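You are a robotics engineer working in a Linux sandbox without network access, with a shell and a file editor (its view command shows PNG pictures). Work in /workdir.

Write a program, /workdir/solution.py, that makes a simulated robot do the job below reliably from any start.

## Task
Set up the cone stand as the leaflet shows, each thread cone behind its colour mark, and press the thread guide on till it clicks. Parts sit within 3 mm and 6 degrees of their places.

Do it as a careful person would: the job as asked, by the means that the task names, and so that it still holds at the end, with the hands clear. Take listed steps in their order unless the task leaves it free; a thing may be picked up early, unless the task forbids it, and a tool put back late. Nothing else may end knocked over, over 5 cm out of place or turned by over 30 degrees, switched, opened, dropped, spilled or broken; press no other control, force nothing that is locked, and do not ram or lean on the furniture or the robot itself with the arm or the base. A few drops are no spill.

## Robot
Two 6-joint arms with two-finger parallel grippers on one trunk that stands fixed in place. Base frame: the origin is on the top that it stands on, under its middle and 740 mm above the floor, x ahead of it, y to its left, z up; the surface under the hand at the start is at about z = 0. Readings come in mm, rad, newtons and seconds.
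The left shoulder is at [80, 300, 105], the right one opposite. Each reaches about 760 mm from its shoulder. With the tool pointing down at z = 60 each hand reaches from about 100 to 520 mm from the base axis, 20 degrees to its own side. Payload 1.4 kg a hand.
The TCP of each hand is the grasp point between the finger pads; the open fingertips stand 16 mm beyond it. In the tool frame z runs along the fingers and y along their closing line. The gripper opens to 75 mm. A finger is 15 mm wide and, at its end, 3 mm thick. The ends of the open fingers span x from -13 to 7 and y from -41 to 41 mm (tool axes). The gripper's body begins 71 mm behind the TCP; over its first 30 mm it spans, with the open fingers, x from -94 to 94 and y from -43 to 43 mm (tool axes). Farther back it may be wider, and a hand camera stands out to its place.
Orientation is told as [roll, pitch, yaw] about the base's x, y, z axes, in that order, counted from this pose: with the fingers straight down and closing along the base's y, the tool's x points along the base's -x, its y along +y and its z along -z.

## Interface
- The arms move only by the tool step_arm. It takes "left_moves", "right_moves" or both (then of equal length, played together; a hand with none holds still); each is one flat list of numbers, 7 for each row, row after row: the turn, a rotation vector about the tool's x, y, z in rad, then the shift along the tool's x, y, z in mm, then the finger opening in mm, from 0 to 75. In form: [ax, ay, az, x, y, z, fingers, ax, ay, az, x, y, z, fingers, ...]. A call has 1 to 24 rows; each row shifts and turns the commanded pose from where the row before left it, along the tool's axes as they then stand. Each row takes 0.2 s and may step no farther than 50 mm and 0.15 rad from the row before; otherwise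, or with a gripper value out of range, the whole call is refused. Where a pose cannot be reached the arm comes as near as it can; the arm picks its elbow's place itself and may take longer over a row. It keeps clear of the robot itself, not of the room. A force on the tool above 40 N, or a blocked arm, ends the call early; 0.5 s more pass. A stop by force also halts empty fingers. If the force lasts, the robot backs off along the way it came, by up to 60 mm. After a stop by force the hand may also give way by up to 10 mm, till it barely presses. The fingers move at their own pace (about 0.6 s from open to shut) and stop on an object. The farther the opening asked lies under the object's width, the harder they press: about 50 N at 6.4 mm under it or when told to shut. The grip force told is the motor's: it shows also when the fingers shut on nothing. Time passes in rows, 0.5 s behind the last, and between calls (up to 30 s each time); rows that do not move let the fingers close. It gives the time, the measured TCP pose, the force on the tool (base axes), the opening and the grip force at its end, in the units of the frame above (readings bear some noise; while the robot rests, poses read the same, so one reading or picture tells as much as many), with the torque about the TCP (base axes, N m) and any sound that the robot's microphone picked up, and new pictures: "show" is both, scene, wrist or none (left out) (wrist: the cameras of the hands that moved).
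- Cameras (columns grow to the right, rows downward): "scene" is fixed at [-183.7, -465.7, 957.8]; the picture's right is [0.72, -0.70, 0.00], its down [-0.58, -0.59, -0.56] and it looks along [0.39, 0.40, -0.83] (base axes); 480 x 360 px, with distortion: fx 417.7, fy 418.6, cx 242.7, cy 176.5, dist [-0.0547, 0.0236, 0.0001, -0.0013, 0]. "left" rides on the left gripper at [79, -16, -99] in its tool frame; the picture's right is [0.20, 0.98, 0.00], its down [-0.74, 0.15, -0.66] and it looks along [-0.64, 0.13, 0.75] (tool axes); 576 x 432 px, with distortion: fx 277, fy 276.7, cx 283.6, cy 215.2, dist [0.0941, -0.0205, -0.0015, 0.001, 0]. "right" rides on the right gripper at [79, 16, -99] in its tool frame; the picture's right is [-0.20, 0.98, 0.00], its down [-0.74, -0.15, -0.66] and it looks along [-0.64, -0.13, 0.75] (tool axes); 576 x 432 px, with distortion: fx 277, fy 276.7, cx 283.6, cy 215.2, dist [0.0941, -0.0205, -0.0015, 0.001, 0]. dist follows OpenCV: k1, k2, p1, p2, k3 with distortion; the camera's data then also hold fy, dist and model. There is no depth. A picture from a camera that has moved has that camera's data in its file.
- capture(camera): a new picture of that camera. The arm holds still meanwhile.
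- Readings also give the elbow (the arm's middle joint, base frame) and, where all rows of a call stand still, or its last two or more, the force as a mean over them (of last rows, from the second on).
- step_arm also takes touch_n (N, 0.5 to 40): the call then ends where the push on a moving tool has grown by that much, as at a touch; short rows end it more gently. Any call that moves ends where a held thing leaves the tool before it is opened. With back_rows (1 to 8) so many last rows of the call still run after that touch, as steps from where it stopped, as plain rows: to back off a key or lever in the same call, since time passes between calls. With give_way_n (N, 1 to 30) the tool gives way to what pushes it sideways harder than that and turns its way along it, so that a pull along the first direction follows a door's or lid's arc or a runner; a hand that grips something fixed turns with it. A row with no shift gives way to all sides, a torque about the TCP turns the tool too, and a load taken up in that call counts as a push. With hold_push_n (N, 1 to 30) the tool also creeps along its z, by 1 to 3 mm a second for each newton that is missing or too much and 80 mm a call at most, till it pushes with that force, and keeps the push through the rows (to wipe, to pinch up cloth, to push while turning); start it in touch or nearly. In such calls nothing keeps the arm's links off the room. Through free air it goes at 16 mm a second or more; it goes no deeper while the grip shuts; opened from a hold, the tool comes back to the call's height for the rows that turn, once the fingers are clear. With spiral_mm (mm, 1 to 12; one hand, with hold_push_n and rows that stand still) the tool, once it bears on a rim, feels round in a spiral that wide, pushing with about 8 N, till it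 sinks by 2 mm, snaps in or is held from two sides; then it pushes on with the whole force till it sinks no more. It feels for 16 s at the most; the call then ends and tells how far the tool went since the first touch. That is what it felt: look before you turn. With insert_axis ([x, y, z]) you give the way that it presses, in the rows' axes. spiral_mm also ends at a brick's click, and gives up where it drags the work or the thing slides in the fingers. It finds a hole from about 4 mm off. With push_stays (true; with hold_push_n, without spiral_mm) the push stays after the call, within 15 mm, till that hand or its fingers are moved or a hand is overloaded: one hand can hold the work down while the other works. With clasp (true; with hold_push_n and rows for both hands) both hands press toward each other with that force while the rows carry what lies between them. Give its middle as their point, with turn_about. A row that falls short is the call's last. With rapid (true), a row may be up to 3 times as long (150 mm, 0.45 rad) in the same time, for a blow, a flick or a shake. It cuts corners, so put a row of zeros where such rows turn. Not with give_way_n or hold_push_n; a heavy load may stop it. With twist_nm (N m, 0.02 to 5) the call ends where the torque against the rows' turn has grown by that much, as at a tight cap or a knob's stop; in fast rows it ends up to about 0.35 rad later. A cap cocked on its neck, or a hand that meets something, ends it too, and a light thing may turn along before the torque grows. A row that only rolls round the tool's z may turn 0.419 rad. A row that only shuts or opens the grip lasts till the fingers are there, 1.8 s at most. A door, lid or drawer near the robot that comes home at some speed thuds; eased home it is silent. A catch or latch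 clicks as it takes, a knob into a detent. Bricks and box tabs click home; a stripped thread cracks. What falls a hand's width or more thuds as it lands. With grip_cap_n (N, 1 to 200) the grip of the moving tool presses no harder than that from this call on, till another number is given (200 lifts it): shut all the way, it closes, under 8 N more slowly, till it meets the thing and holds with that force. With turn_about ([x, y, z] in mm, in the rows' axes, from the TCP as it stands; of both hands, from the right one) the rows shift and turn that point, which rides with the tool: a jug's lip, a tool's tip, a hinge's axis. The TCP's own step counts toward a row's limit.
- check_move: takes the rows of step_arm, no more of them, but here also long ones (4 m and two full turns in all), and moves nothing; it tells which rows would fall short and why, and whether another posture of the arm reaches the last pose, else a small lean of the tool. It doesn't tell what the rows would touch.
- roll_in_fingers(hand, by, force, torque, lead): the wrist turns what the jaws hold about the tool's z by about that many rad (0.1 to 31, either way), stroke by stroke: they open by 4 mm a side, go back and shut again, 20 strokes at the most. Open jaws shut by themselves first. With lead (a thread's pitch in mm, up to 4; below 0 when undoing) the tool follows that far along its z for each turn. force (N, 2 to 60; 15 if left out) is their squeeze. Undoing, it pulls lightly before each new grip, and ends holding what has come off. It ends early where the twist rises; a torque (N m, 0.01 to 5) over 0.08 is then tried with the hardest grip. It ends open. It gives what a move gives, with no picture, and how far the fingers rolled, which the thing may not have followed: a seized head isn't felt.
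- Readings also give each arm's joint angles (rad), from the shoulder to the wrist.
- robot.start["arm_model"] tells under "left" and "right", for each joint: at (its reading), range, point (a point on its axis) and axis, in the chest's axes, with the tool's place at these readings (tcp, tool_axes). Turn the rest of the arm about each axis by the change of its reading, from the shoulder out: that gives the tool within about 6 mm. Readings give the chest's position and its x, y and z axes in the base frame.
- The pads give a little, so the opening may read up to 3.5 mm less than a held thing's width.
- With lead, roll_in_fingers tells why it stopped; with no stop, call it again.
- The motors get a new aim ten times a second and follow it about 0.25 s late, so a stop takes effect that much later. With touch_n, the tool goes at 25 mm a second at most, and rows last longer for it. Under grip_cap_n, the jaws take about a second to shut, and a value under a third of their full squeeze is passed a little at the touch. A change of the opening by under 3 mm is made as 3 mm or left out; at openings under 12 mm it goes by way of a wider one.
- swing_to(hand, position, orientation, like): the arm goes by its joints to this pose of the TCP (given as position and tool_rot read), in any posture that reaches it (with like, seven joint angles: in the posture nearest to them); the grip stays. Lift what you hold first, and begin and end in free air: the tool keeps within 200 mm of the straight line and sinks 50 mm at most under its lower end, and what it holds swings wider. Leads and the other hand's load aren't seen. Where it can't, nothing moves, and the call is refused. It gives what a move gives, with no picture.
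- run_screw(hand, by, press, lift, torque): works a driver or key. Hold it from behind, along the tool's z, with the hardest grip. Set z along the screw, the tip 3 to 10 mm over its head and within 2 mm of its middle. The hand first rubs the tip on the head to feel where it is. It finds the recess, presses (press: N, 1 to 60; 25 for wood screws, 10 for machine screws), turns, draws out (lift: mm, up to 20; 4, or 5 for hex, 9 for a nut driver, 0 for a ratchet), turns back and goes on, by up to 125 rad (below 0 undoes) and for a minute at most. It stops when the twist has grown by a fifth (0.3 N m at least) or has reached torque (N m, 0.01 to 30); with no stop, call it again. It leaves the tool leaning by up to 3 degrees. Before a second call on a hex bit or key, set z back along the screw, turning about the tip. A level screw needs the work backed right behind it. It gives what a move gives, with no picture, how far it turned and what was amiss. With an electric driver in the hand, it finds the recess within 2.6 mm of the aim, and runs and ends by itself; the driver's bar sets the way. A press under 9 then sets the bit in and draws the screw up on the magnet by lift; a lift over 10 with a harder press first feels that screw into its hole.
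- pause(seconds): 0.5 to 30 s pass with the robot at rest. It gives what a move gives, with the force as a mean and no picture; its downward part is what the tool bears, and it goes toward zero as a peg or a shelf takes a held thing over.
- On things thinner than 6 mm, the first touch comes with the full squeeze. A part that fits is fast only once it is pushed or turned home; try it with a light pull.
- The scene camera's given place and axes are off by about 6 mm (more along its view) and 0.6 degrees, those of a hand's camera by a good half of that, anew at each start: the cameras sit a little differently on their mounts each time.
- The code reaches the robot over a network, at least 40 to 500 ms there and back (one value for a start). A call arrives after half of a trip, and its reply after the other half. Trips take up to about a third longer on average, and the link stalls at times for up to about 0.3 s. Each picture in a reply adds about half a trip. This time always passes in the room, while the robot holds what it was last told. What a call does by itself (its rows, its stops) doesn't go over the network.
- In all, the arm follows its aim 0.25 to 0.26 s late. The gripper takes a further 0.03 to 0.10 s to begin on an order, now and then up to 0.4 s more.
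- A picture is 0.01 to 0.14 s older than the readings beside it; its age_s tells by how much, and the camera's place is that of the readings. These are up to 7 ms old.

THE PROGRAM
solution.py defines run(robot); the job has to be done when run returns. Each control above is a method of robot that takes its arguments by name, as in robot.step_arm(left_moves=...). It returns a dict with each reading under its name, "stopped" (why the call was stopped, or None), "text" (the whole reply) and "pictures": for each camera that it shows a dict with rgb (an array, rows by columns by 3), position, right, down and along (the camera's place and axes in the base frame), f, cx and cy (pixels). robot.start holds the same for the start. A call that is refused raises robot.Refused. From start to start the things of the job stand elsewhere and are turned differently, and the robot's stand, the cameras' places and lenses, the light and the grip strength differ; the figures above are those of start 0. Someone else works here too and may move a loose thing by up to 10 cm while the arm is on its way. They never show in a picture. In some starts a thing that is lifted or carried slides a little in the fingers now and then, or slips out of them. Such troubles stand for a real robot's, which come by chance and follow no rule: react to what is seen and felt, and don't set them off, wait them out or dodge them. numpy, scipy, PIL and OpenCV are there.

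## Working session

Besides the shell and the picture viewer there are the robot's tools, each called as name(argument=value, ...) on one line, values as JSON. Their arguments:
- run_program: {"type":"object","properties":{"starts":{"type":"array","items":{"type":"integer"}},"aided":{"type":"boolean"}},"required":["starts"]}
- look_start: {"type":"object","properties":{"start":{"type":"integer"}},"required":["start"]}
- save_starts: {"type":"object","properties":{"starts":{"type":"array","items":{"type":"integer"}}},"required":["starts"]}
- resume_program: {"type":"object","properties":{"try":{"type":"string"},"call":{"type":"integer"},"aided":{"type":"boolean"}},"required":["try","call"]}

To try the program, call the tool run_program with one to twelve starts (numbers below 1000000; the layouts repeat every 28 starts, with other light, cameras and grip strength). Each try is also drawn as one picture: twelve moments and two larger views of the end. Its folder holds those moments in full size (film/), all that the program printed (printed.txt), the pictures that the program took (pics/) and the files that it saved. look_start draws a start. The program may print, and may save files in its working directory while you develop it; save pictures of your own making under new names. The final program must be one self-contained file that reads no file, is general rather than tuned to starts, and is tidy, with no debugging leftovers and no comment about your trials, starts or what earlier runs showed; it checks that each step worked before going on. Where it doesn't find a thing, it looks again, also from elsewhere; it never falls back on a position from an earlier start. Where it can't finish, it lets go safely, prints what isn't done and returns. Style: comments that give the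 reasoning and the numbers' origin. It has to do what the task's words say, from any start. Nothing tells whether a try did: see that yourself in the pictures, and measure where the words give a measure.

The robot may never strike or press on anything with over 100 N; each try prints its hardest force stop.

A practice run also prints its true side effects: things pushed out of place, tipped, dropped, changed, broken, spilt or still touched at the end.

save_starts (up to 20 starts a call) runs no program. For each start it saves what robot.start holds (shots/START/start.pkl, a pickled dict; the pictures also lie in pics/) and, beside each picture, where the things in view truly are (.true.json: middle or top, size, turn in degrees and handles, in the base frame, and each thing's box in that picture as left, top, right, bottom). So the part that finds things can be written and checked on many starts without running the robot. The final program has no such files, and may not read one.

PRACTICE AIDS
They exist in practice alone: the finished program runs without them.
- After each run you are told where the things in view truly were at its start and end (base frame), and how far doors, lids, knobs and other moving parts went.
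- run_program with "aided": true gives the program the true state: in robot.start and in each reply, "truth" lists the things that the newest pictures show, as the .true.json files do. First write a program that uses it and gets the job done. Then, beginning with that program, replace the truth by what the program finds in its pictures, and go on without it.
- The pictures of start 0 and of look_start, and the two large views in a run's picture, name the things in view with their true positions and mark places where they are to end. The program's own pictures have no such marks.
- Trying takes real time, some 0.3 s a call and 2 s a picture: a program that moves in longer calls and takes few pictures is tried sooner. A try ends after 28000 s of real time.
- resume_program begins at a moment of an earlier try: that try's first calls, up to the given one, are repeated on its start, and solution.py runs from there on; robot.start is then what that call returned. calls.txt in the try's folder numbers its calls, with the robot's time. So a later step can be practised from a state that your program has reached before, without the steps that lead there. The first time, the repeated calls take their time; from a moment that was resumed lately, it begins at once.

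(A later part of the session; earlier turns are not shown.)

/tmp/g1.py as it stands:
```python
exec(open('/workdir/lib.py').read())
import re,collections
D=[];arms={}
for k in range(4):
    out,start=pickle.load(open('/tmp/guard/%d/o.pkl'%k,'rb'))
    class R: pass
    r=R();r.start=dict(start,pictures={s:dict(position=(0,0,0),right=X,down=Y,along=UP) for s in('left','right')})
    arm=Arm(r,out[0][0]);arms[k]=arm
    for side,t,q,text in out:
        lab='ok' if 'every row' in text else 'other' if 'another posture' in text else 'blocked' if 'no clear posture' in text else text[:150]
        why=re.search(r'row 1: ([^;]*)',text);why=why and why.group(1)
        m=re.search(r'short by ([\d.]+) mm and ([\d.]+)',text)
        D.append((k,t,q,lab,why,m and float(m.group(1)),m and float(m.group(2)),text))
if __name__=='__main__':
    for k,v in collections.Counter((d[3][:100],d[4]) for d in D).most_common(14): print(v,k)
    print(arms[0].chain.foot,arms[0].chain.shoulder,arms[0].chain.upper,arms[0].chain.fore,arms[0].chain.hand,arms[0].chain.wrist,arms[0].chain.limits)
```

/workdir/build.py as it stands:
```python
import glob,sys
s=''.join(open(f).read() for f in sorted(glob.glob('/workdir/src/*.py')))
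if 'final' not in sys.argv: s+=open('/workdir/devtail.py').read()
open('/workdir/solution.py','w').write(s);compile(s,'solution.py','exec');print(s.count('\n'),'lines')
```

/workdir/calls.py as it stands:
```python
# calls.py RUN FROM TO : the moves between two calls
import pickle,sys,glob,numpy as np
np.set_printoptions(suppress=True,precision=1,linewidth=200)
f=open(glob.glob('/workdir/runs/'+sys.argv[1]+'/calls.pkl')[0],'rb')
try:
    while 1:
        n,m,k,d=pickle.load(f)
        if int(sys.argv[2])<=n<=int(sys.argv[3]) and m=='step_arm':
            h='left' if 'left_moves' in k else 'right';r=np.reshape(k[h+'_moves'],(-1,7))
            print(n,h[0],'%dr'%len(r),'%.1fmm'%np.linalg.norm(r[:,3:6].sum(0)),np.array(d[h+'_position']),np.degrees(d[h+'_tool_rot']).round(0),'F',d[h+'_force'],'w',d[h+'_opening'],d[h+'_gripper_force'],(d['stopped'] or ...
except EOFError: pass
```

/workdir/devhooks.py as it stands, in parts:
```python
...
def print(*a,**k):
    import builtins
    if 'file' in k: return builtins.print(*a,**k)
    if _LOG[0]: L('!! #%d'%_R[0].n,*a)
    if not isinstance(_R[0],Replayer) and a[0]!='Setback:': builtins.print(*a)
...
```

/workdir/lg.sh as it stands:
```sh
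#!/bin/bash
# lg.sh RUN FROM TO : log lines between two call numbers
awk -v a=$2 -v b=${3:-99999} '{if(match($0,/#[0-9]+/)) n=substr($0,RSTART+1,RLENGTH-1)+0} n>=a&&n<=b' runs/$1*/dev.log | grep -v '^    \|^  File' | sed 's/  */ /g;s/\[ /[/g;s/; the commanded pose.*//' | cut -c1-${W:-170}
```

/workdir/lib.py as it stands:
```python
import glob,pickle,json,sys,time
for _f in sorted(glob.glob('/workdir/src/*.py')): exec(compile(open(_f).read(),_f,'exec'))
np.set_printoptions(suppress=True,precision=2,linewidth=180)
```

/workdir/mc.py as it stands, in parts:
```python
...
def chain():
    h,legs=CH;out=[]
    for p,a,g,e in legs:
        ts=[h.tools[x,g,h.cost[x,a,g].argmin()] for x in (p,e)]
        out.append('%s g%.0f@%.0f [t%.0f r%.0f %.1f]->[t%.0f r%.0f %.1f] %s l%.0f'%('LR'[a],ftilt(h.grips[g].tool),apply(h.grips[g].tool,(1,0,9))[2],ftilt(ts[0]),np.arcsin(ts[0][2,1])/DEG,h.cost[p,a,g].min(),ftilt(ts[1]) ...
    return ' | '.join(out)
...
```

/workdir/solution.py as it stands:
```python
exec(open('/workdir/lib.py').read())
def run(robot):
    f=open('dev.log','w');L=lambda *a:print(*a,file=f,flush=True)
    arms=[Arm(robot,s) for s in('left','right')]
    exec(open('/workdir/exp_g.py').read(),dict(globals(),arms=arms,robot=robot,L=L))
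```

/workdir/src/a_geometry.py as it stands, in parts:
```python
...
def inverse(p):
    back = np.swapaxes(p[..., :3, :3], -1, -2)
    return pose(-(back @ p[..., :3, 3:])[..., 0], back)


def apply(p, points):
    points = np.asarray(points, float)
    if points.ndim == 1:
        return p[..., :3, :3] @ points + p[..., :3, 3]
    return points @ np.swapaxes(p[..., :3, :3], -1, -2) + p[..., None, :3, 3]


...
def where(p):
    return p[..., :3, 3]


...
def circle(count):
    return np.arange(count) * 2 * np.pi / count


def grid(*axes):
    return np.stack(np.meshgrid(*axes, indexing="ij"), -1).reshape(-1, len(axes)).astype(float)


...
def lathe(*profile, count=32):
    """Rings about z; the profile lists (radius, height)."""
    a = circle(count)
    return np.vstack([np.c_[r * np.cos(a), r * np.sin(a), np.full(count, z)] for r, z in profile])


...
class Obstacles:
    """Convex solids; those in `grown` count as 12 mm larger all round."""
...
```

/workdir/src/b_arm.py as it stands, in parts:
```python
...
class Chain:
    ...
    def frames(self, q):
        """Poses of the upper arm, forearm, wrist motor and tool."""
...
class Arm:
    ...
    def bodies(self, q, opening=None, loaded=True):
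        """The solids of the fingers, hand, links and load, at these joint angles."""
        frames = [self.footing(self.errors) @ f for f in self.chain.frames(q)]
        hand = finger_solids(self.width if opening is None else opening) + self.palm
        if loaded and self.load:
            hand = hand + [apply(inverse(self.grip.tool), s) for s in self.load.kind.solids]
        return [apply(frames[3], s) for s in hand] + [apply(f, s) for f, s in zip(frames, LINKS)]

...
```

View /workdir/v/a.png

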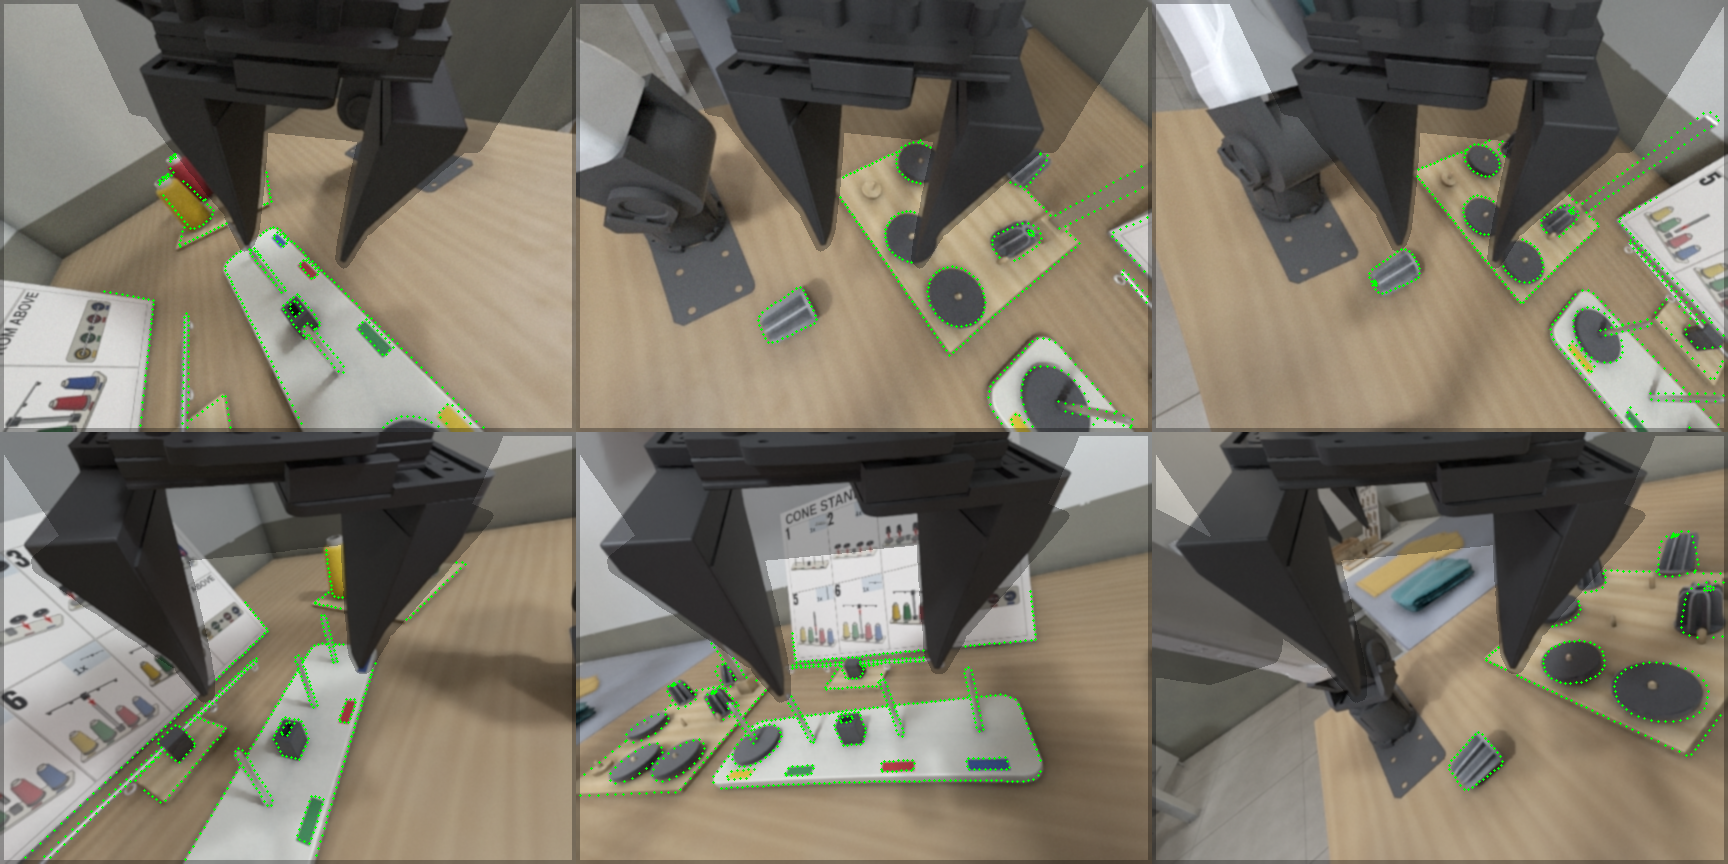

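```bash
cd /workdir; cat > /tmp/g2.py <<'E'
exec(open('/tmp/g1.py').read().split("if __name__")[0])
lab=np.array([d[3] for d in D]);why=np.array([str(d[4]) for d in D])
P=[];W=[];C=[]
for d in D:
    arm=arms[d[0]];s=np.array([1,arm.sign,1]);P.append(where(d[1])*s);W.append(apply(d[1],(-44,0,-100))*s);C.append(apply(d[1],(80,-16*arm.sign,-100))*s)
ims=[]
for pts,n in zip((P,W,C),('tcp','body','camera')):
    im=np.full((800,500,3),255,np.uint8);pts=np.array(pts)
    for g in range(-100,700,100): cv2.line(im,(g+100,0),(g+100,800),(220,220,220));cv2.line(im,(0,600-g),(500,600-g),(220,220,220));cv2.putText(im,str(g),(2,600-g),0,.4,(0,0,0));cv2.putText(im,str(g),(g+100,795),0,.4,(0,0,0))
    for l,c in (('ok',(0,170,0)),('other',(255,0,0)),('blocked',(0,0,255))):
        for p in pts[lab==l]: cv2.circle(im,(int(p[0])+100,600-int(p[1])),2,c,-1)
    cv2.putText(im,n,(200,20),0,.6,(0,0,0));ims.append(im)
cv2.imwrite('/workdir/v/a.png',np.hstack(ims))
E
OMP_NUM_THREADS=1 python3 /tmp/g2.py
```

```text
(no output)
```

View /workdir/v/a.png

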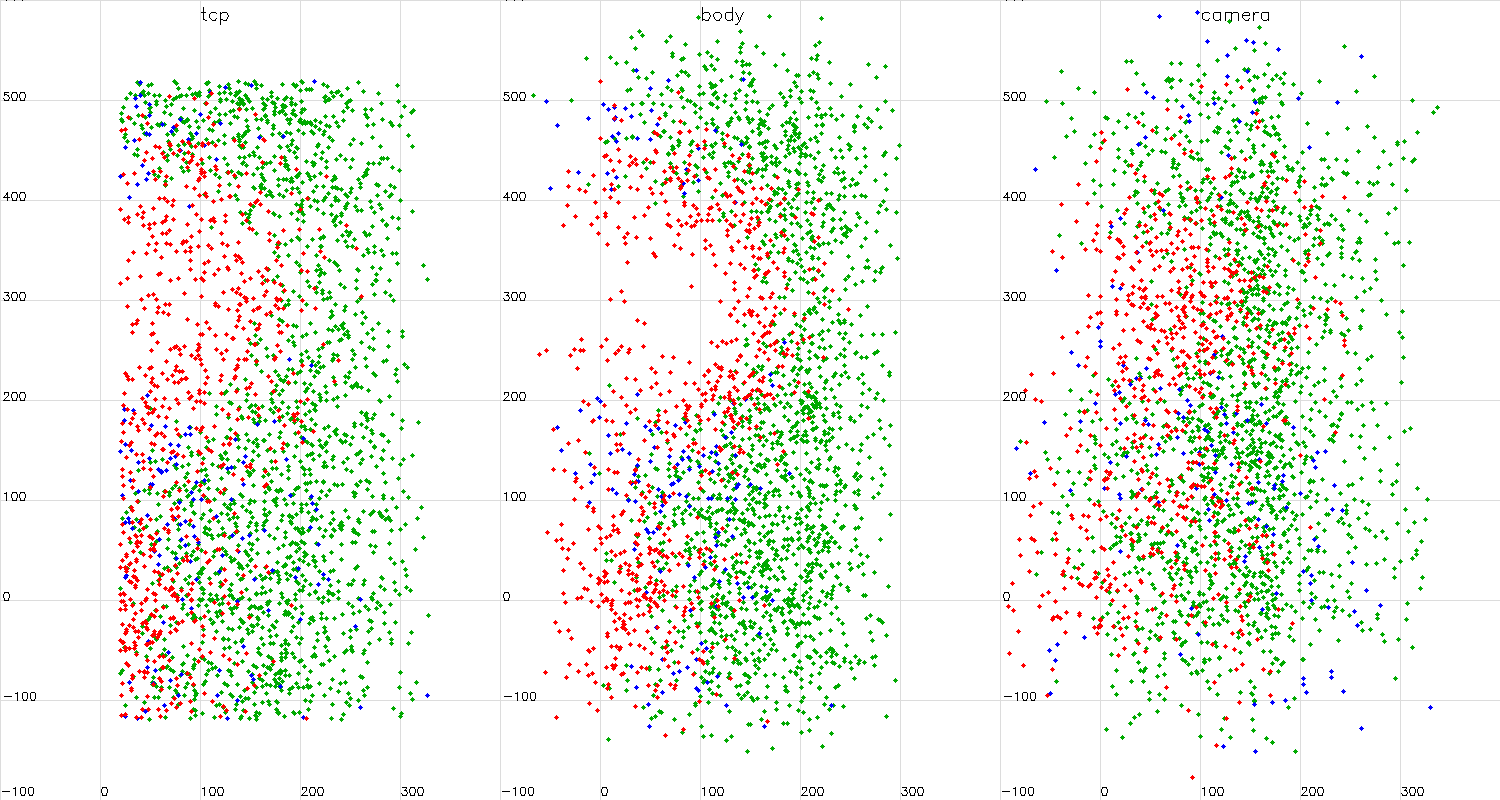

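```bash
cd /workdir; cat > /tmp/g3.py <<'E'
exec(open('/tmp/g1.py').read().split("if __name__")[0])
from scipy.optimize import minimize
D=[d for d in D if d[3]=='ok' or (d[3]=='blocked' and 'body' in d[4])]
y=np.array([d[3]=='ok' for d in D])
near=[];self_gap=[]
for d in D:
    arm=arms[d[0]];b=arm.bodies(d[2][None],50)
    near.append([((s[0]*(1,arm.sign,1))@COMPASS.T).min(0) for s in b])
    fr=arm.chain.frames(d[2][None])
    self_gap.append([Obstacles([grid((-40,295),(-40,40),(-35,35))]).gap([apply(inverse(fr[0]),s)])[0] for s in b[:8]])
near=np.array(near,np.float32);self_gap=np.array(self_gap)
def gap(s,k=slice(0,8)): return (near[:,k]-(s@COMPASS.T).max(0).astype(np.float32)).max(2)
foot=np.array([60,300,0])
def model(p,k=slice(0,8)):
    g1=gap(lathe((p[0],0),(p[0],p[1]),count=16)+foot+(p[7],0,0),k).min(1)
    g2=gap(grid((-200,p[2]),(-p[3],p[3]),(0,p[4])),k).min(1)
    g3=gap(lathe((p[5],0),(p[5],700),count=16)+(p[6],0,0),k).min(1)
    return np.array([g1,g2,g3])
def loss(p,k):
    g=model(p,k).min(0);z=np.clip(np.where(y,g,-g)/4,-30,30);return np.minimum(np.log1p(np.exp(-z)),3).sum()
if __name__=='__main__':
  for name,k in (('all',[0,1,2,3,4,5,6,7]),('nocam',[0,1,2,3,4,5]),('nocam+links',[0,1,2,3,4,5,9,10]),):
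    p=np.array([55,140,10,200,100,50,-20,0.]);best=loss(p,k)
    for step in (20,20,10,10,5,5,2):
        for i in range(len(p)):
            for s in (1,-1):
                while True:
                    t=p.copy();t[i]+=s*step;l=loss(t,k)
                    if l<best-1e-6: p,best=t,l
                    else: break
    g=model(p,k);m=g.min(0);print(name,p,best,'wrong ok',(y&(m<0)).sum(),'wrong blocked',(~y&(m>0)).sum(),'far',(~y&(m>10)).sum(),np.bincount(g.argmin(0)[~y]))
E
OMP_NUM_THREADS=1 python3 /tmp/g3.py
```

```text
all [ 72. 128.  38. 300.  52.  16. -25. -12.] 443.32407 wrong ok 77 wrong blocked 109 far 48 [429 153 127]
nocam [ 82. 125.  28. 260.  92.  37. -45.  -9.] 598.71606 wrong ok 76 wrong blocked 154 far 110 [418 190 101]
nocam+links [ 80. 127.  30. 260.  90.  20. -47.  -7.] 609.11487 wrong ok 76 wrong blocked 155 far 115 [413 207  89]
```

```bash
cd /workdir; cat > /tmp/g4.py <<'E'
exec(open('/tmp/g3.py').read().split("if __name__=='__main__':\n  for name")[0])
np.set_printoptions(suppress=True,precision=2,linewidth=200)
def model(p,full=False):
    off=np.array([p[8]]*4+[p[9],p[10],p[11],p[12]])
    gs=np.array([gap(lathe((p[0],0),(p[0],p[1]),count=16)+foot+(p[7],0,0))+off,gap(grid((-200,p[2]),(-p[3],p[3]),(0,p[4])))+off,gap(lathe((p[5],0),(p[5],700),count=16)+(p[6],0,0))+off,self_gap+off+p[13]])
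    return gs if full else gs.min(2)
def loss(p):
    g=model(p).min(0);z=np.clip(np.where(y,g,-g)/4,-30,30);return np.minimum(np.log1p(np.exp(-z)),3).sum()
p=np.array([72,128,38,300,52,16,-25,-12,0,0,0,0,0,10.]);best=loss(p)
for step in (20,10,10,5,5,5,2,2):
    for i in range(len(p)):
        for s in (1,-1):
            while True:
                t=p.copy();t[i]+=s*step;l=loss(t)
                if l<best-1e-6: p,best=t,l
                else: break
g=model(p);m=g.min(0);print(p,best,'wrong ok',(y&(m<0)).sum(),'wrong blocked',(~y&(m>0)).sum(),'far',(~y&(m>10)).sum(),np.bincount(g.argmin(0)[~y]))
G=model(p,True)
for k in np.nonzero((~y&(m>12))|(y&(m<-10)))[0][:60]:
    d=D[k];print(d[3][:2],arms[d[0]].side[0],where(d[1]).round(),d[2],'%.0f'%m[k],np.unravel_index(G[:,k].argmin(),G[:,k].shape)[0].item(),np.unravel_index(G[:,k].argmin(),G[:,k].shape)[1].item(),d[5],d[6])
E
OMP_NUM_THREADS=1 python3 /tmp/g4.py
```

```text
[ 77. 127.  30. 300.  54.  21. -28. -19. -10.  -1.   7.   8.  18.   7.] 357.2131765209324 wrong ok 69 wrong blocked 78 far 33 [338 156 119  96]
ok l [102.  32.  95.] [-1.75 -1.43  1.66 -0.   -0.81 -1.62] -22 2 5 None None
bl l [130. -59.  74.] [-1.6  -1.47  1.79 -0.73 -0.26  1.1 ] 19 2 4 13.0 0.07
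ok l [197. 339.  50.] [-0.76 -2.26  2.53 -0.34 -0.66  0.62] -10 3 4 None None
ok l [ 60. -16. 176.] [-1.41 -1.81  1.7  -0.39  0.05 -1.34] -18 2 6 None None
bl l [ 90. -77.  46.] [-1.44 -1.64  2.33 -1.68  0.27  0.59] 16 1 3 9.0 0.035
bl l [156. 398.  26.] [ 1.19 -1.95  2.32 -0.4   0.19 -0.48] 17 0 1 7.0 0.035
ok l [ 24. -47. 219.] [-1.63 -1.94  1.79 -0.83  0.14  0.15] -17 2 4 None None
bl l [ 99. 421.  51.] [ 1.54 -1.4   1.95 -0.02  0.21 -0.04] 22 0 0 38.0 0.192
ok l [ 34.  -4. 235.] [-1.88 -1.99  1.71 -0.58 -0.4   0.06] -42 2 4 None None
ok l [ 23. -71.  70.] [-1.44 -0.87  0.99  0.07  0.41 -0.54] -11 1 0 None None
ok l [ 36. -97.  63.] [-1.69 -0.84  0.84  0.05 -0.05  0.41] -18 1 2 None None
bl l [  37. -118.  118.] [-1.88 -0.88  0.81  0.15 -0.43  1.14] 35 1 2 10.0 0.052
ok l [39. 70. 59.] [-1.3  -1.73  2.06 -0.3   0.24 -1.7 ] -20 1 0 None None
ok l [142. -40. 233.] [-1.72 -1.58  1.41 -0.17 -1.12 -1.48] -14 2 5 None None
ok l [57. 81. 45.] [-1.09 -1.22  1.82 -0.14  0.57 -0.38] -10 1 2 None None
ok l [ 75.  42. 169.] [-1.83 -1.65  1.54  0.01 -0.28  0.94] -24 2 4 None None
bl l [203. 158.  23.] [-1.36 -1.98  2.47 -0.66 -0.44  1.54] 34 1 4 7.0 0.07
ok l [ 49. -19. 217.] [-1.98 -1.93  1.83 -0.7  -0.94 -0.77] -28 2 4 None None
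bl l [103. 173.  46.] [-1.16 -1.71  2.08 -0.15  0.24  0.71] 18 3 6 32.0 0.175
ok r [ 157. -156.   26.] [ 1.2  -2.65  2.65 -0.63  0.47  1.21] -10 1 6 None None
bl r [150.  18.  40.] [ 1.33 -1.73  2.22 -1.06  0.32  1.46] 22 2 6 13.0 0.017
bl r [ 92. -12.  29.] [ 1.21 -1.61  2.1  -0.89 -0.41  0.14] 21 1 0 6.0 0.017
ok r [ 57.  40. 230.] [ 1.86 -2.05  2.   -1.11  0.6   0.03] -22 2 4 None None
bl r [138.  65.  67.] [ 1.46 -1.47  1.78 -0.76  0.45  1.04] 12 2 6 30.0 0.052
ok r [ 25. 105.  40.] [ 1.52 -0.98  1.17 -0.23 -0.09  1.09] -34 1 0 None None
ok r [  45. -111.   20.] [ 1.48 -1.56  2.03 -0.29  0.04  1.14] -18 1 1 None None
bl r [192.   6.  16.] [ 1.36 -1.37  1.85 -0.67  0.64  1.24] 13 1 6 18.0 0.035
bl r [ 181. -443.   25.] [-1.26 -2.1   2.44 -0.66 -0.64 -0.95] 13 0 6 32.0 0.087
bl r [ 109. -457.   44.] [-2.04 -1.51  2.2  -0.3  -0.69  0.26] 25 0 3 43.0 0.314
ok r [  55. -139.   48.] [ 1.21 -1.48  1.97 -0.12 -0.24  0.52] -12 1 0 None None
ok r [ 92. -45.  37.] [ 1.72 -2.01  2.43 -1.11  0.52  0.35] -31 1 6 None None
ok l [ 65. 109.  25.] [-1.92 -1.82  2.25 -0.42 -0.68 -1.44] -25 1 3 None None
bl l [ 99. 150. 146.] [-0.47 -2.31  2.13  0.15  0.49 -1.71] 15 3 4 17.0 0.07
bl l [201. 199. 113.] [-0.56 -2.29  2.13 -0.34  0.08  0.1 ] 16 0 6 6.0 0.017
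ok l [ 65. 415.  80.] [ 1.67 -2.18  2.17 -0.12 -0.02 -0.5 ] -11 0 1 None None
ok l [ 64. -39. 210.] [-1.91 -1.89  1.87 -0.89 -0.91 -0.49] -22 2 4 None None
bl l [120. 108.  42.] [-0.57 -2.36  2.68 -0.74  0.59 -1.72] 14 0 5 13.0 0.052
ok l [30. 93. 59.] [-2.18 -1.96  2.26 -0.42 -0.84 -1.51] -19 1 2 None None
bl l [ 51.  45. 108.] [-1.83 -2.35  2.41 -0.98 -0.49 -0.6 ] 23 1 6 7.0 0.017
ok l [ 37. -52. 230.] [-1.66 -2.16  2.19 -1.41 -0.01  0.12] -18 2 4 None None
bl l [115. 455.  31.] [ 0.89 -2.2   2.42 -0.4  -0.07  1.62] 18 0 4 6.0 0.017
bl l [214. 169.  31.] [-1.07 -1.99  2.36 -0.71 -0.58 -0.52] 21 0 6 9.0 0.035
bl l [120. 415.  36.] [ 1.29 -1.73  2.14 -0.19 -0.04 -0.85] 18 0 1 19.0 0.122
bl r [ 129. -404.   70.] [-1.52 -1.78  2.11 -0.09 -0.33  0.26] 14 0 3 5.0 0.052
bl r [ 87.  74. 126.] [ 1.85 -1.1   1.23 -0.1   0.69 -0.75] 17 2 4 80.0 0.384
ok r [ 43.  34. 164.] [ 1.36 -1.81  1.83 -0.51 -0.27  1.78] -16 2 6 None None
ok r [116.  13. 156.] [ 1.47 -1.69  1.61 -0.25  0.4   1.54] -12 2 6 None None
bl r [ 124. -137.   43.] [ 0.49 -2.31  2.55 -0.48 -0.98 -1.51] 13 3 4 122.0 0.785
bl r [206. 119.  40.] [ 1.43 -0.84  0.99 -0.05  0.76  1.88] 35 1 6 6.0 0.017
bl r [ 194. -185.   29.] [ 1.34 -1.72  2.28 -0.29  0.4  -1.67] 16 0 4 21.0 0.209
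ok r [  87. -439.   61.] [-1.08 -2.67  2.46 -0.36  0.44  0.83] -21 0 4 None None
bl r [ 143. -456.   24.] [-1.83 -1.99  2.52 -0.64 -0.56  1.01] 19 3 4 18.0 0.297
bl r [ 109. -151.   17.] [ 0.52 -1.81  2.4  -0.41 -0.41  1.27] 24 0 4 57.0 0.14
bl r [91.  1. 42.] [ 1.21 -1.84  2.37 -1.25 -0.65 -0.79] 20 1 0 229.0 1.1
bl r [  24. -427.   41.] [-1.88 -1.2   1.84  0.07 -0.17 -0.59] 24 0 0 22.0 0.122
```

```bash
cd /workdir; python3 build.py; for s in 140 142 144 145 147 153 143 149 150; do echo "== $s"; grep '^!!\|^real\|limit\|GONE\|NOT\|Error\|NO ROUTE\|DRILL\|DROP\|GIVEN' runs/028_start$s/dev.log | sed 's/  */ /g' | cut -c1-110 | uniq -c; done
```

```text
2097 lines
== 140
      1 DRILL 2 {'drop': ['holder', 'mast']}
      1 DROP holder at [335. 83. 278.]
      1 !! #115 Setback: drill
      1 !! #141 Setback: no clear way for the left hand
      1 DROP mast at [227. -10. 234.]
      1 !! #277 Setback: drill
      1  NO ROUTE ['yellow thread cone', 'red thread cone', 'blue thread cone']
      1 !! #364 Setback: no mast is to be seen that can be brought to its place
      1  NO ROUTE ['yellow thread cone', 'red thread cone', 'blue thread cone']
      1 GIVEN UP mast
      1 limit reached
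      1 real 1460 s cpu 231 s calls 379
== 142
      1 DRILL 4 {'drop': ['holder', 'mast']}
      1 DROP holder at [355. 76. 166.]
      1 !! #108 Setback: drill
      1 DROP mast at [379. -96. 259.]
      1 !! #218 Setback: drill
      1  GONE thread guide [ 421. -132. 8.] thread guide [ 415.8 -129.7 6.8] y92.5 l20.7 s0.31 n95
      1 !! #251 Setback: the fingers did not shut on the mast
      1 !! #286 Setback: the fingers did not shut on the mast
      1 !! #324 Setback: the fingers did not shut on the mast
      1 !! #358 Setback: the fingers did not shut on the mast
      1 !! #400 Setback: the fingers did not shut on the mast
      1  NO ROUTE ['yellow thread cone', 'red thread cone', 'blue thread cone']
      1 !! #423 Setback: no mast is to be seen that can be brought to its place
      1  NO ROUTE ['yellow thread cone', 'red thread cone', 'blue thread cone']
      1 GIVEN UP mast
      1 limit reached
      1 real 1476 s cpu 114 s calls 439
== 144
      1 DRILL 3 {'drop': ['holder', 'mast']}
      1 DROP holder at [337. 120. 112.]
      1 !! #104 Setback: drill
      1 DROP mast at [338. -81. 159.]
      1 !! #211 Setback: drill
      1 !! #220 Setback: the mast is not where it was
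      1 !! #228 Setback: the mast is not where it was
      1 !! #236 Setback: the mast is not where it was
      1 !! #243 Setback: the mast is not where it was
      1 !! #254 Setback: the mast is not where it was
      1 !! #262 Setback: the mast is not where it was
      1 !! #270 Setback: the mast is not where it was
      1 !! #279 Setback: the mast is not where it was
      1 !! #288 Setback: the mast is not where it was
      1 !! #297 Setback: the mast is not where it was
      1 !! #306 Setback: the mast is not where it was
      1 !! #314 Setback: the mast is not where it was
      1 !! #341 Setback: the base is not where it was
      1 limit reached
      1 real 1308 s cpu 116 s calls 341
== 145
      1 DRILL 1 {'drop': ['holder', 'mast']}
      1 DROP holder at [ 299. -177. 166.]
      1 !! #122 Setback: drill
      1 DROP mast at [399. 80. 181.]
      1 !! #233 Setback: drill
      1 !! #271 Setback: the fingers did not shut on the mast
      1 !! #309 Setback: the fingers did not shut on the mast
      1 !! #347 Setback: the fingers did not shut on the mast
      1  NO ROUTE ['green thread cone', 'yellow thread cone', 'red thread cone']
      1 !! #374 Setback: no mast is to be seen that can be brought to its place
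      1  NO ROUTE ['green thread cone', 'yellow thread cone', 'red thread cone']
      1 GIVEN UP mast
      1 limit reached
      1 real 1357 s cpu 105 s calls 391
== 147
      1 DRILL 5 {'drop': ['holder', 'mast']}
      1 DROP holder at [273. -54. 161.]
      1 !! #118 Setback: drill
      1 DROP mast at [ 345. -148. 269.]
      1 !! #255 Setback: drill
      1 !! #288 Setback: the fingers did not shut on the mast
      1 !! #324 Setback: the fingers did not shut on the mast
      1 !! #359 Setback: the fingers did not shut on the mast
      1 !! #392 Setback: the fingers did not shut on the mast
      1 !! #426 Setback: the fingers did not shut on the mast
      1 !! #461 Setback: the fingers did not shut on the mast
      1 !! #488 Setback: the mast is not where it was
      1  GONE mast [329. -91. 17.] mast [329.3 -91.5 19. ] y1.9 l89.3 s0.49 n196
      1 !! #522 Setback: the fingers did not shut on the mast
      1 !! #560 Setback: the fingers did not shut on the mast
      1 !! #600 Setback: the fingers did not shut on the mast
      1  GONE mast [320. -24. 11.] mast [322.3 -26.5 12.7] y-6.2 l98.3 s0.47 n146
      1 !! #641 Setback: the fingers did not shut on the mast
      1  GONE mast [317. -89. 16.] mast [319. -99.1 19.4] y-6.4 l92.6 s0.46 n64
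      1 !! #666 Setback: the mast is not where it was
      1 !! #694 Setback: the mast is not where it was
      1 limit reached
      1 real 2362 s cpu 229 s calls 694
== 153
      1 DRILL 0 {'drop': ['holder', 'mast']}
      1 DROP holder at [282. -62. 190.]
      1 !! #121 Setback: drill
      1 !! #149 Setback: the cone holder is not where it was
      1 DROP mast at [ 279. -154. 159.]
      1 !! #316 Setback: drill
      1 !! #325 Setback: the mast is not where it was
      1 !! #332 Setback: the mast is not where it was
      1 !! #339 Setback: the mast is not where it was
      1 !! #346 Setback: the mast is not where it was
      1 !! #353 Setback: the mast is not where it was
      1 !! #373 Setback: the mast is not where it was
      1 !! #380 Setback: the mast is not where it was
      1 !! #387 Setback: the mast is not where it was
      1 !! #391 Setback: the left arm stopped in row 9 (left hand): the arm was blocked; the commanded pose is now the
      1 !! #397 Setback: the mast is far off its line
      1 !! #404 Setback: the mast is far off its line
      1 !! #411 Setback: the mast is far off its line
      1 limit reached
      1 real 1523 s cpu 122 s calls 411
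== 143
      1 DRILL 9 {'code': "pw=job.post_watcher\njob.post_watcher=lambda arm,seat,*a:False if seat.kind.name.split()[-1]
      2  NOT ENTERED
      1 !! #390 Done.
      1 real 1124 s cpu 87 s calls 390
== 149
      1 DRILL 7 {'drop': ['holder', 'cone', 'mast'], 'spindles': [1, 2]}
      1 DROP holder at [347. -3. 208.]
      1 !! #158 Setback: drill
      1 !! #190 Setback: the cone holder is not where it was
      1  GONE cone holder [448. 309. 5.] cone holder [444.5 307.6 3. ] y-13.5 l56.7 s0.37 n28
      1 !! #225 Setback: no clear way for the left hand
      1 !! #271 Setback: the cone holder is not where it was
      1  GONE cone holder [144. -45. 0.] cone holder [152.9 -46.1 -4.3] y-75.1 l3.0 s0.13 n12
      1 DROP cone at [ 337. -205. 270.]
      1 !! #411 Setback: drill
      1 !! #501 Setback: the fingers met something before the green thread cone
      1 !! #549 Setback: the green thread cone is not where it was
      1  GONE green thread cone [102. 132. 46.] green thread cone [ 93.4 131.9 54. ] y165.7 l12.8 s0.15 n17
      1 DROP mast at [372. -24. 240.]
      1 !! #627 Setback: drill
      1 !! #777 Done.
      1 real 2281 s cpu 154 s calls 777
== 150
      1 DRILL 8 {'code': "GUIDE.grips=[g for g in GUIDE.grips if g.cost==2.5]\npw=job.post_watcher\njob.post_watcher=l
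      1 !! #473 Done.
      1 real 1458 s cpu 95 s calls 473
```

```bash
cd /workdir; for a in "144 205 240" "153 305 335" "145 228 312" "142 215 290"; do set -- $a; echo "=== $1"; W=230 ./lg.sh 028_start$1 $2 $3; grep "truth" runs/028_start$1/dev.log | grep -o "flat mast [^;]*" | uniq | tr '\n' ' '; echo; done
```

```text
=== 144
 grip #205 7.3 41.8
 grip #206 7.3 41.6
DROP mast at [338. -81. 159.]
!! #211 Setback: drill
 watcher True 0.2s
 see #217 v2 base d[-1.9 -1.8 0.8] 0.2deg s0.95 n369 | mast d[2.6 5. 0.1] 0.7deg s0.59 n74 rel [-11.3 34.7 65.1] [0.9 -5. ] SLIPFIT
 see #220 v2 base d[-0.6 0.5 0.1] 0.3deg s0.93 n356 | mast d[2.5 -8.5 0.9] 5.0deg s0.43 n60 rel [14.3 0.9 65.7] [-5.3 -0.5] FAIL SLIPFIT
!! #220 Setback: the mast is not where it was
 watcher True 0.2s
 see #228 v2 base d[0.3 1. 0.6] 0.3deg s0.91 n396 | mast d[0.8 -45.6 4.3] 21.3deg s0.43 n52 rel [52.3 -3.7 67.5] [-21.3 0.1] FAIL SLIPFIT
!! #228 Setback: the mast is not where it was
 watcher True 0.1s
 see #236 v2 base d[0.7 -0.4 0.1] 0.2deg s0.94 n334 | mast d[3.2 -18.6 -2.4] 9.8deg s0.46 n63 rel [22.1 -2.4 61.2] [-10.4 0. ] FAIL SLIPFIT
!! #236 Setback: the mast is not where it was
 watcher True 0.1s
flat mast [420  94 106] l0 
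=== 153
 see #305 v1 mast d[0.6 0.5 -0.8] 0.2deg s0.67 n65 at [377.2 57.7 7. ] 
 appr #309 short 0.0 miss [1. 0.6 -0.8] [-0.1 0. 0.1] F [0.7, 1.1, 1.0]
 grip #310 7.2 41.8
 grip #311 7.2 41.6
DROP mast at [279. -154. 159.]
!! #316 Setback: drill
 watcher True 0.3s
 see #322 v2 base d[-2.9 -1.4 -0.2] 0.2deg s0.97 n403 | mast d[3.9 4.8 0.6] 1.0deg s0.59 n71 rel [-15.1 38.2 65.9] [1.4 -5.4] SLIPFIT
 see #325 v2 base d[0.4 0.5 0.2] 0.1deg s0.92 n372 | mast d[4.1 -10.7 1.5] 6.0deg s0.40 n57 rel [15.4 4.3 66.6] [-6.3 -1.5] FAIL SLIPFIT
!! #325 Setback: the mast is not where it was
 watcher True 0.5s
 see #332 v2 base d[0.2 0.8 0.1] 0.4deg s0.90 n383 | mast d[10.6 51.7 9. ] 21.3deg s0.35 n27 rel [-46.1 3. 73.6] [19.9 -1.6] FAIL SLIPFIT
!! #332 Setback: the mast is not where it was
 watcher True 0.5s
flat mast [374  60 106] l0 
=== 145
 grip #228 13.5 36.8
DROP mast at [399. 80. 181.]
!! #233 Setback: drill
stock #256 6 views 20s missing []
== #256 729s mast [402. 98. 2.] -> [0. 0. 12.] right cost 13.2 tilt 22 0.6s
 see #260 v1 mast d[-2.4 3.6 0.9] 1.5deg s0.66 n91 at [399.4 101.7 2.6] 
 appr #268 short 1.7 miss [0.1 1.1 1.9] [0.3 0.1 -0. ] F [-1.4, 0.4, 4.2]
 sink #269 0.5 of 8.0 F [-2.5, 0.4, 6.9]
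 grip #270 7.0 47.3
 grip #271 7.0 47.7
!! #271 Setback: the fingers did not shut on the mast
stock #297 6 views 1s missing []
== #297 866s mast [401. 100. 8.] -> [0. 0. 12.] right cost 6.4 tilt 30 1.0s
 see #301 v1 mast d[3.2 -2.8 -2.4] 1.7deg s0.69 n164 at [404.5 97.6 5.8] 
 appr #306 short 4.4 miss [2.7 4.7 6.7] [1.2 0.9 0.3] F [-1.7, -1.7, 3.4]
 sink #307 0.8 of 8.0 F [-2.2, -0.8, 5.1]
 grip #308 7.0 45.7
 grip #309 7.0 45.2
!! #309 Setback: the fingers did not shut on the mast
 #312 r 3r [336.1 122.5 40.9] F [0.0, 0.5, 0.6] w 19.2 0.0 right hand out of reach, approached as far as the arm can: row 1 (row 1: the arm can't take that pose from this posture; short by 0.0 mm and 0.07 rad)
flat mast [425 149 106] l0 flat mast [426 149 106] l0 flat mast [306 104   7] l90 flat mast [306 106   7] l90 flat mast [304 106   7] l90 flat mast [312 110   7] l90 
=== 142
 #216 l 3r [375.4 -86.6 307.4] F [-0.1, 0.2, -1.3] w 23.4 0.1 heard: thud
!! #218 Setback: drill
 GONE thread guide [421. -132. 8.] thread guide [415.8 -129.7 6.8] y92.5 l20.7 s0.31 n95
stock #238 6 views 25s missing []
== #238 655s mast [375. -69. 3.] -> [0. 0. 12.] left cost 7.1 tilt 18 0.7s
 see #244 v1 mast d[-0.6 0.6 -3.5] 0.2deg s0.66 n174 at [373.9 -68.9 -0.3] 
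 appr #248 short 0.0 miss [-0.1 0.4 0.4] [-0. -0.1 -0.1] F [-0.6, 0.2, 1.0]
 sink #249 1.2 of 8.0 F [0.3, 0.9, 4.2]
 grip #250 7.4 45.3
 grip #251 7.4 45.6
!! #251 Setback: the fingers did not shut on the mast
stock #274 6 views 1s missing []
== #274 783s mast [377. -71. -3.] -> [0. 0. 12.] right cost 17.0 tilt 17 RELAY [170. -209. 18.] 1.7s
 see #277 v1 mast d[2.7 -1.6 -0.3] 1.7deg s0.66 n132 at [380.2 -72.7 -3.7] 
 appr #283 short 4.4 miss [-1.4 -1.4 4. ] [-0.1 0.4 0.1] F [-3.8, -3.3, 5.1]
 sink #284 0.3 of 8.0 F [1.1, 0.1, 10.7]
 grip #285 7.4 46.4
 grip #286 7.4 45.9
!! #286 Setback: the fingers did not shut on the mast
flat mast [421  87 106] l0 flat mast [420  87 106] l0 flat mast [423  27  13] l86 flat mast [425  26  13] l86 flat mast [425  29  13] l86 flat mast [424  29  14] l86 flat mast [428  29  14] l86 flat mast [422  32  14] l86 
```

```bash
cd /workdir; python3 calls.py 028_start144 205 216 | cut -c1-170;  python3 calls.py 028_start153 310 321 | cut -c1-170; python3 ovm.py 2 0.7 028_start144:217:0 028_start144:217:1 028_start153:322:0 028_start153:322:1
```

```text
205 l 3r 0.0mm [421.3  93.4 149.2] [  2. -40. -91.] F [-0.3, 0.4, 0.2] w 7.3 41.8  
206 l 3r 0.0mm [421.3  93.4 149.2] [  2. -40. -91.] F [-1.2, 0.9, 0.0] w 7.3 41.6  
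207 l 7r 33.0mm [421.   94.2 181.5] [  2. -40. -91.] F [-1.3, 0.2, -1.6] w 7.3 42.2  
208 l 16r 201.5mm [340.8 -87.4 210.3] [  3. -40. -91.] F [-4.7, 4.8, -5.0] w 7.3 41.9  
209 l 3r 0.0mm [341.1 -87.7 211. ] [  3. -40. -91.] F [-1.5, 0.9, -1.2] w 23.2 0.0  
210 l 3r 0.0mm [341.1 -87.7 211.1] [  3. -40. -91.] F [-0.7, 1.3, -1.4] w 23.2 0.1  
211 l 3r 0.0mm [341.8 -88.6 213.3] [  3. -40. -91.] F [-1.3, 1.5, -0.1] w 6.9 45.6  
212 l 3r 0.0mm [341.8 -88.6 213.3] [  3. -40. -91.] F [-1.5, 1.9, 0.0] w 6.9 46.1  
213 r 3r 0.0mm [ 185.7 -445.4  226.7] [  2. -32. -55.] F [0.1, 0.2, 0.3] w 58.5 0.0  
214 l 13r 98.3mm [ 296.6 -157.2  218.1] [  7. -42. -92.] F [-1.7, 6.1, -5.1] w 7.0 46.6  
215 r 24r 226.7mm [ 230.  -256.2  130.4] [ 21. -19. -10.] F [0.0, -1.4, 0.6] w 58.5 0.1  
310 l 3r 0.0mm [374.9  68.  144.9] [ -5. -41. -85.] F [-0.4, 0.6, 0.4] w 7.2 41.8  
311 l 3r 0.0mm [374.8  68.  144.9] [ -5. -41. -85.] F [0.4, -0.5, 0.4] w 7.2 41.6  
312 l 7r 33.0mm [373.7  68.8 175.9] [ -5. -41. -85.] F [-1.3, 0.9, -0.6] w 7.2 41.6  
313 l 21r 230.3mm [ 284.3 -139.4  201.1] [ -4. -39. -91.] F [-3.6, 6.4, -5.0] w 7.2 41.7  
314 l 3r 0.0mm [ 285.1 -140.2  201.8] [ -4. -39. -92.] F [0.0, 0.8, -1.1] w 23.2 0.0  
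315 l 3r 0.0mm [ 285.1 -140.2  201.8] [ -4. -39. -92.] F [1.3, 1.1, -0.4] w 23.2 0.0  
316 l 3r 0.0mm [ 286.1 -141.8  203.5] [ -3. -39. -92.] F [1.9, -2.4, 2.1] w 6.8 45.0  
317 l 3r 0.0mm [ 286.1 -141.8  203.5] [ -3. -39. -92.] F [0.9, -0.9, 1.5] w 6.8 44.9  
318 r 3r 0.0mm [ 186.5 -448.4  229.3] [ -5. -33. -41.] F [-0.6, -0.2, -0.6] w 58.4 0.1  
319 l 12r 68.8mm [ 255.7 -182.3  205.7] [  1. -39. -94.] F [3.1, -1.8, 1.0] w 7.2 46.6  
320 r 21r 167.5mm [ 182.1 -307.7  149.1] [  6. -13.  -3.] F [0.6, -1.5, 0.6] w 58.4 0.1  
```

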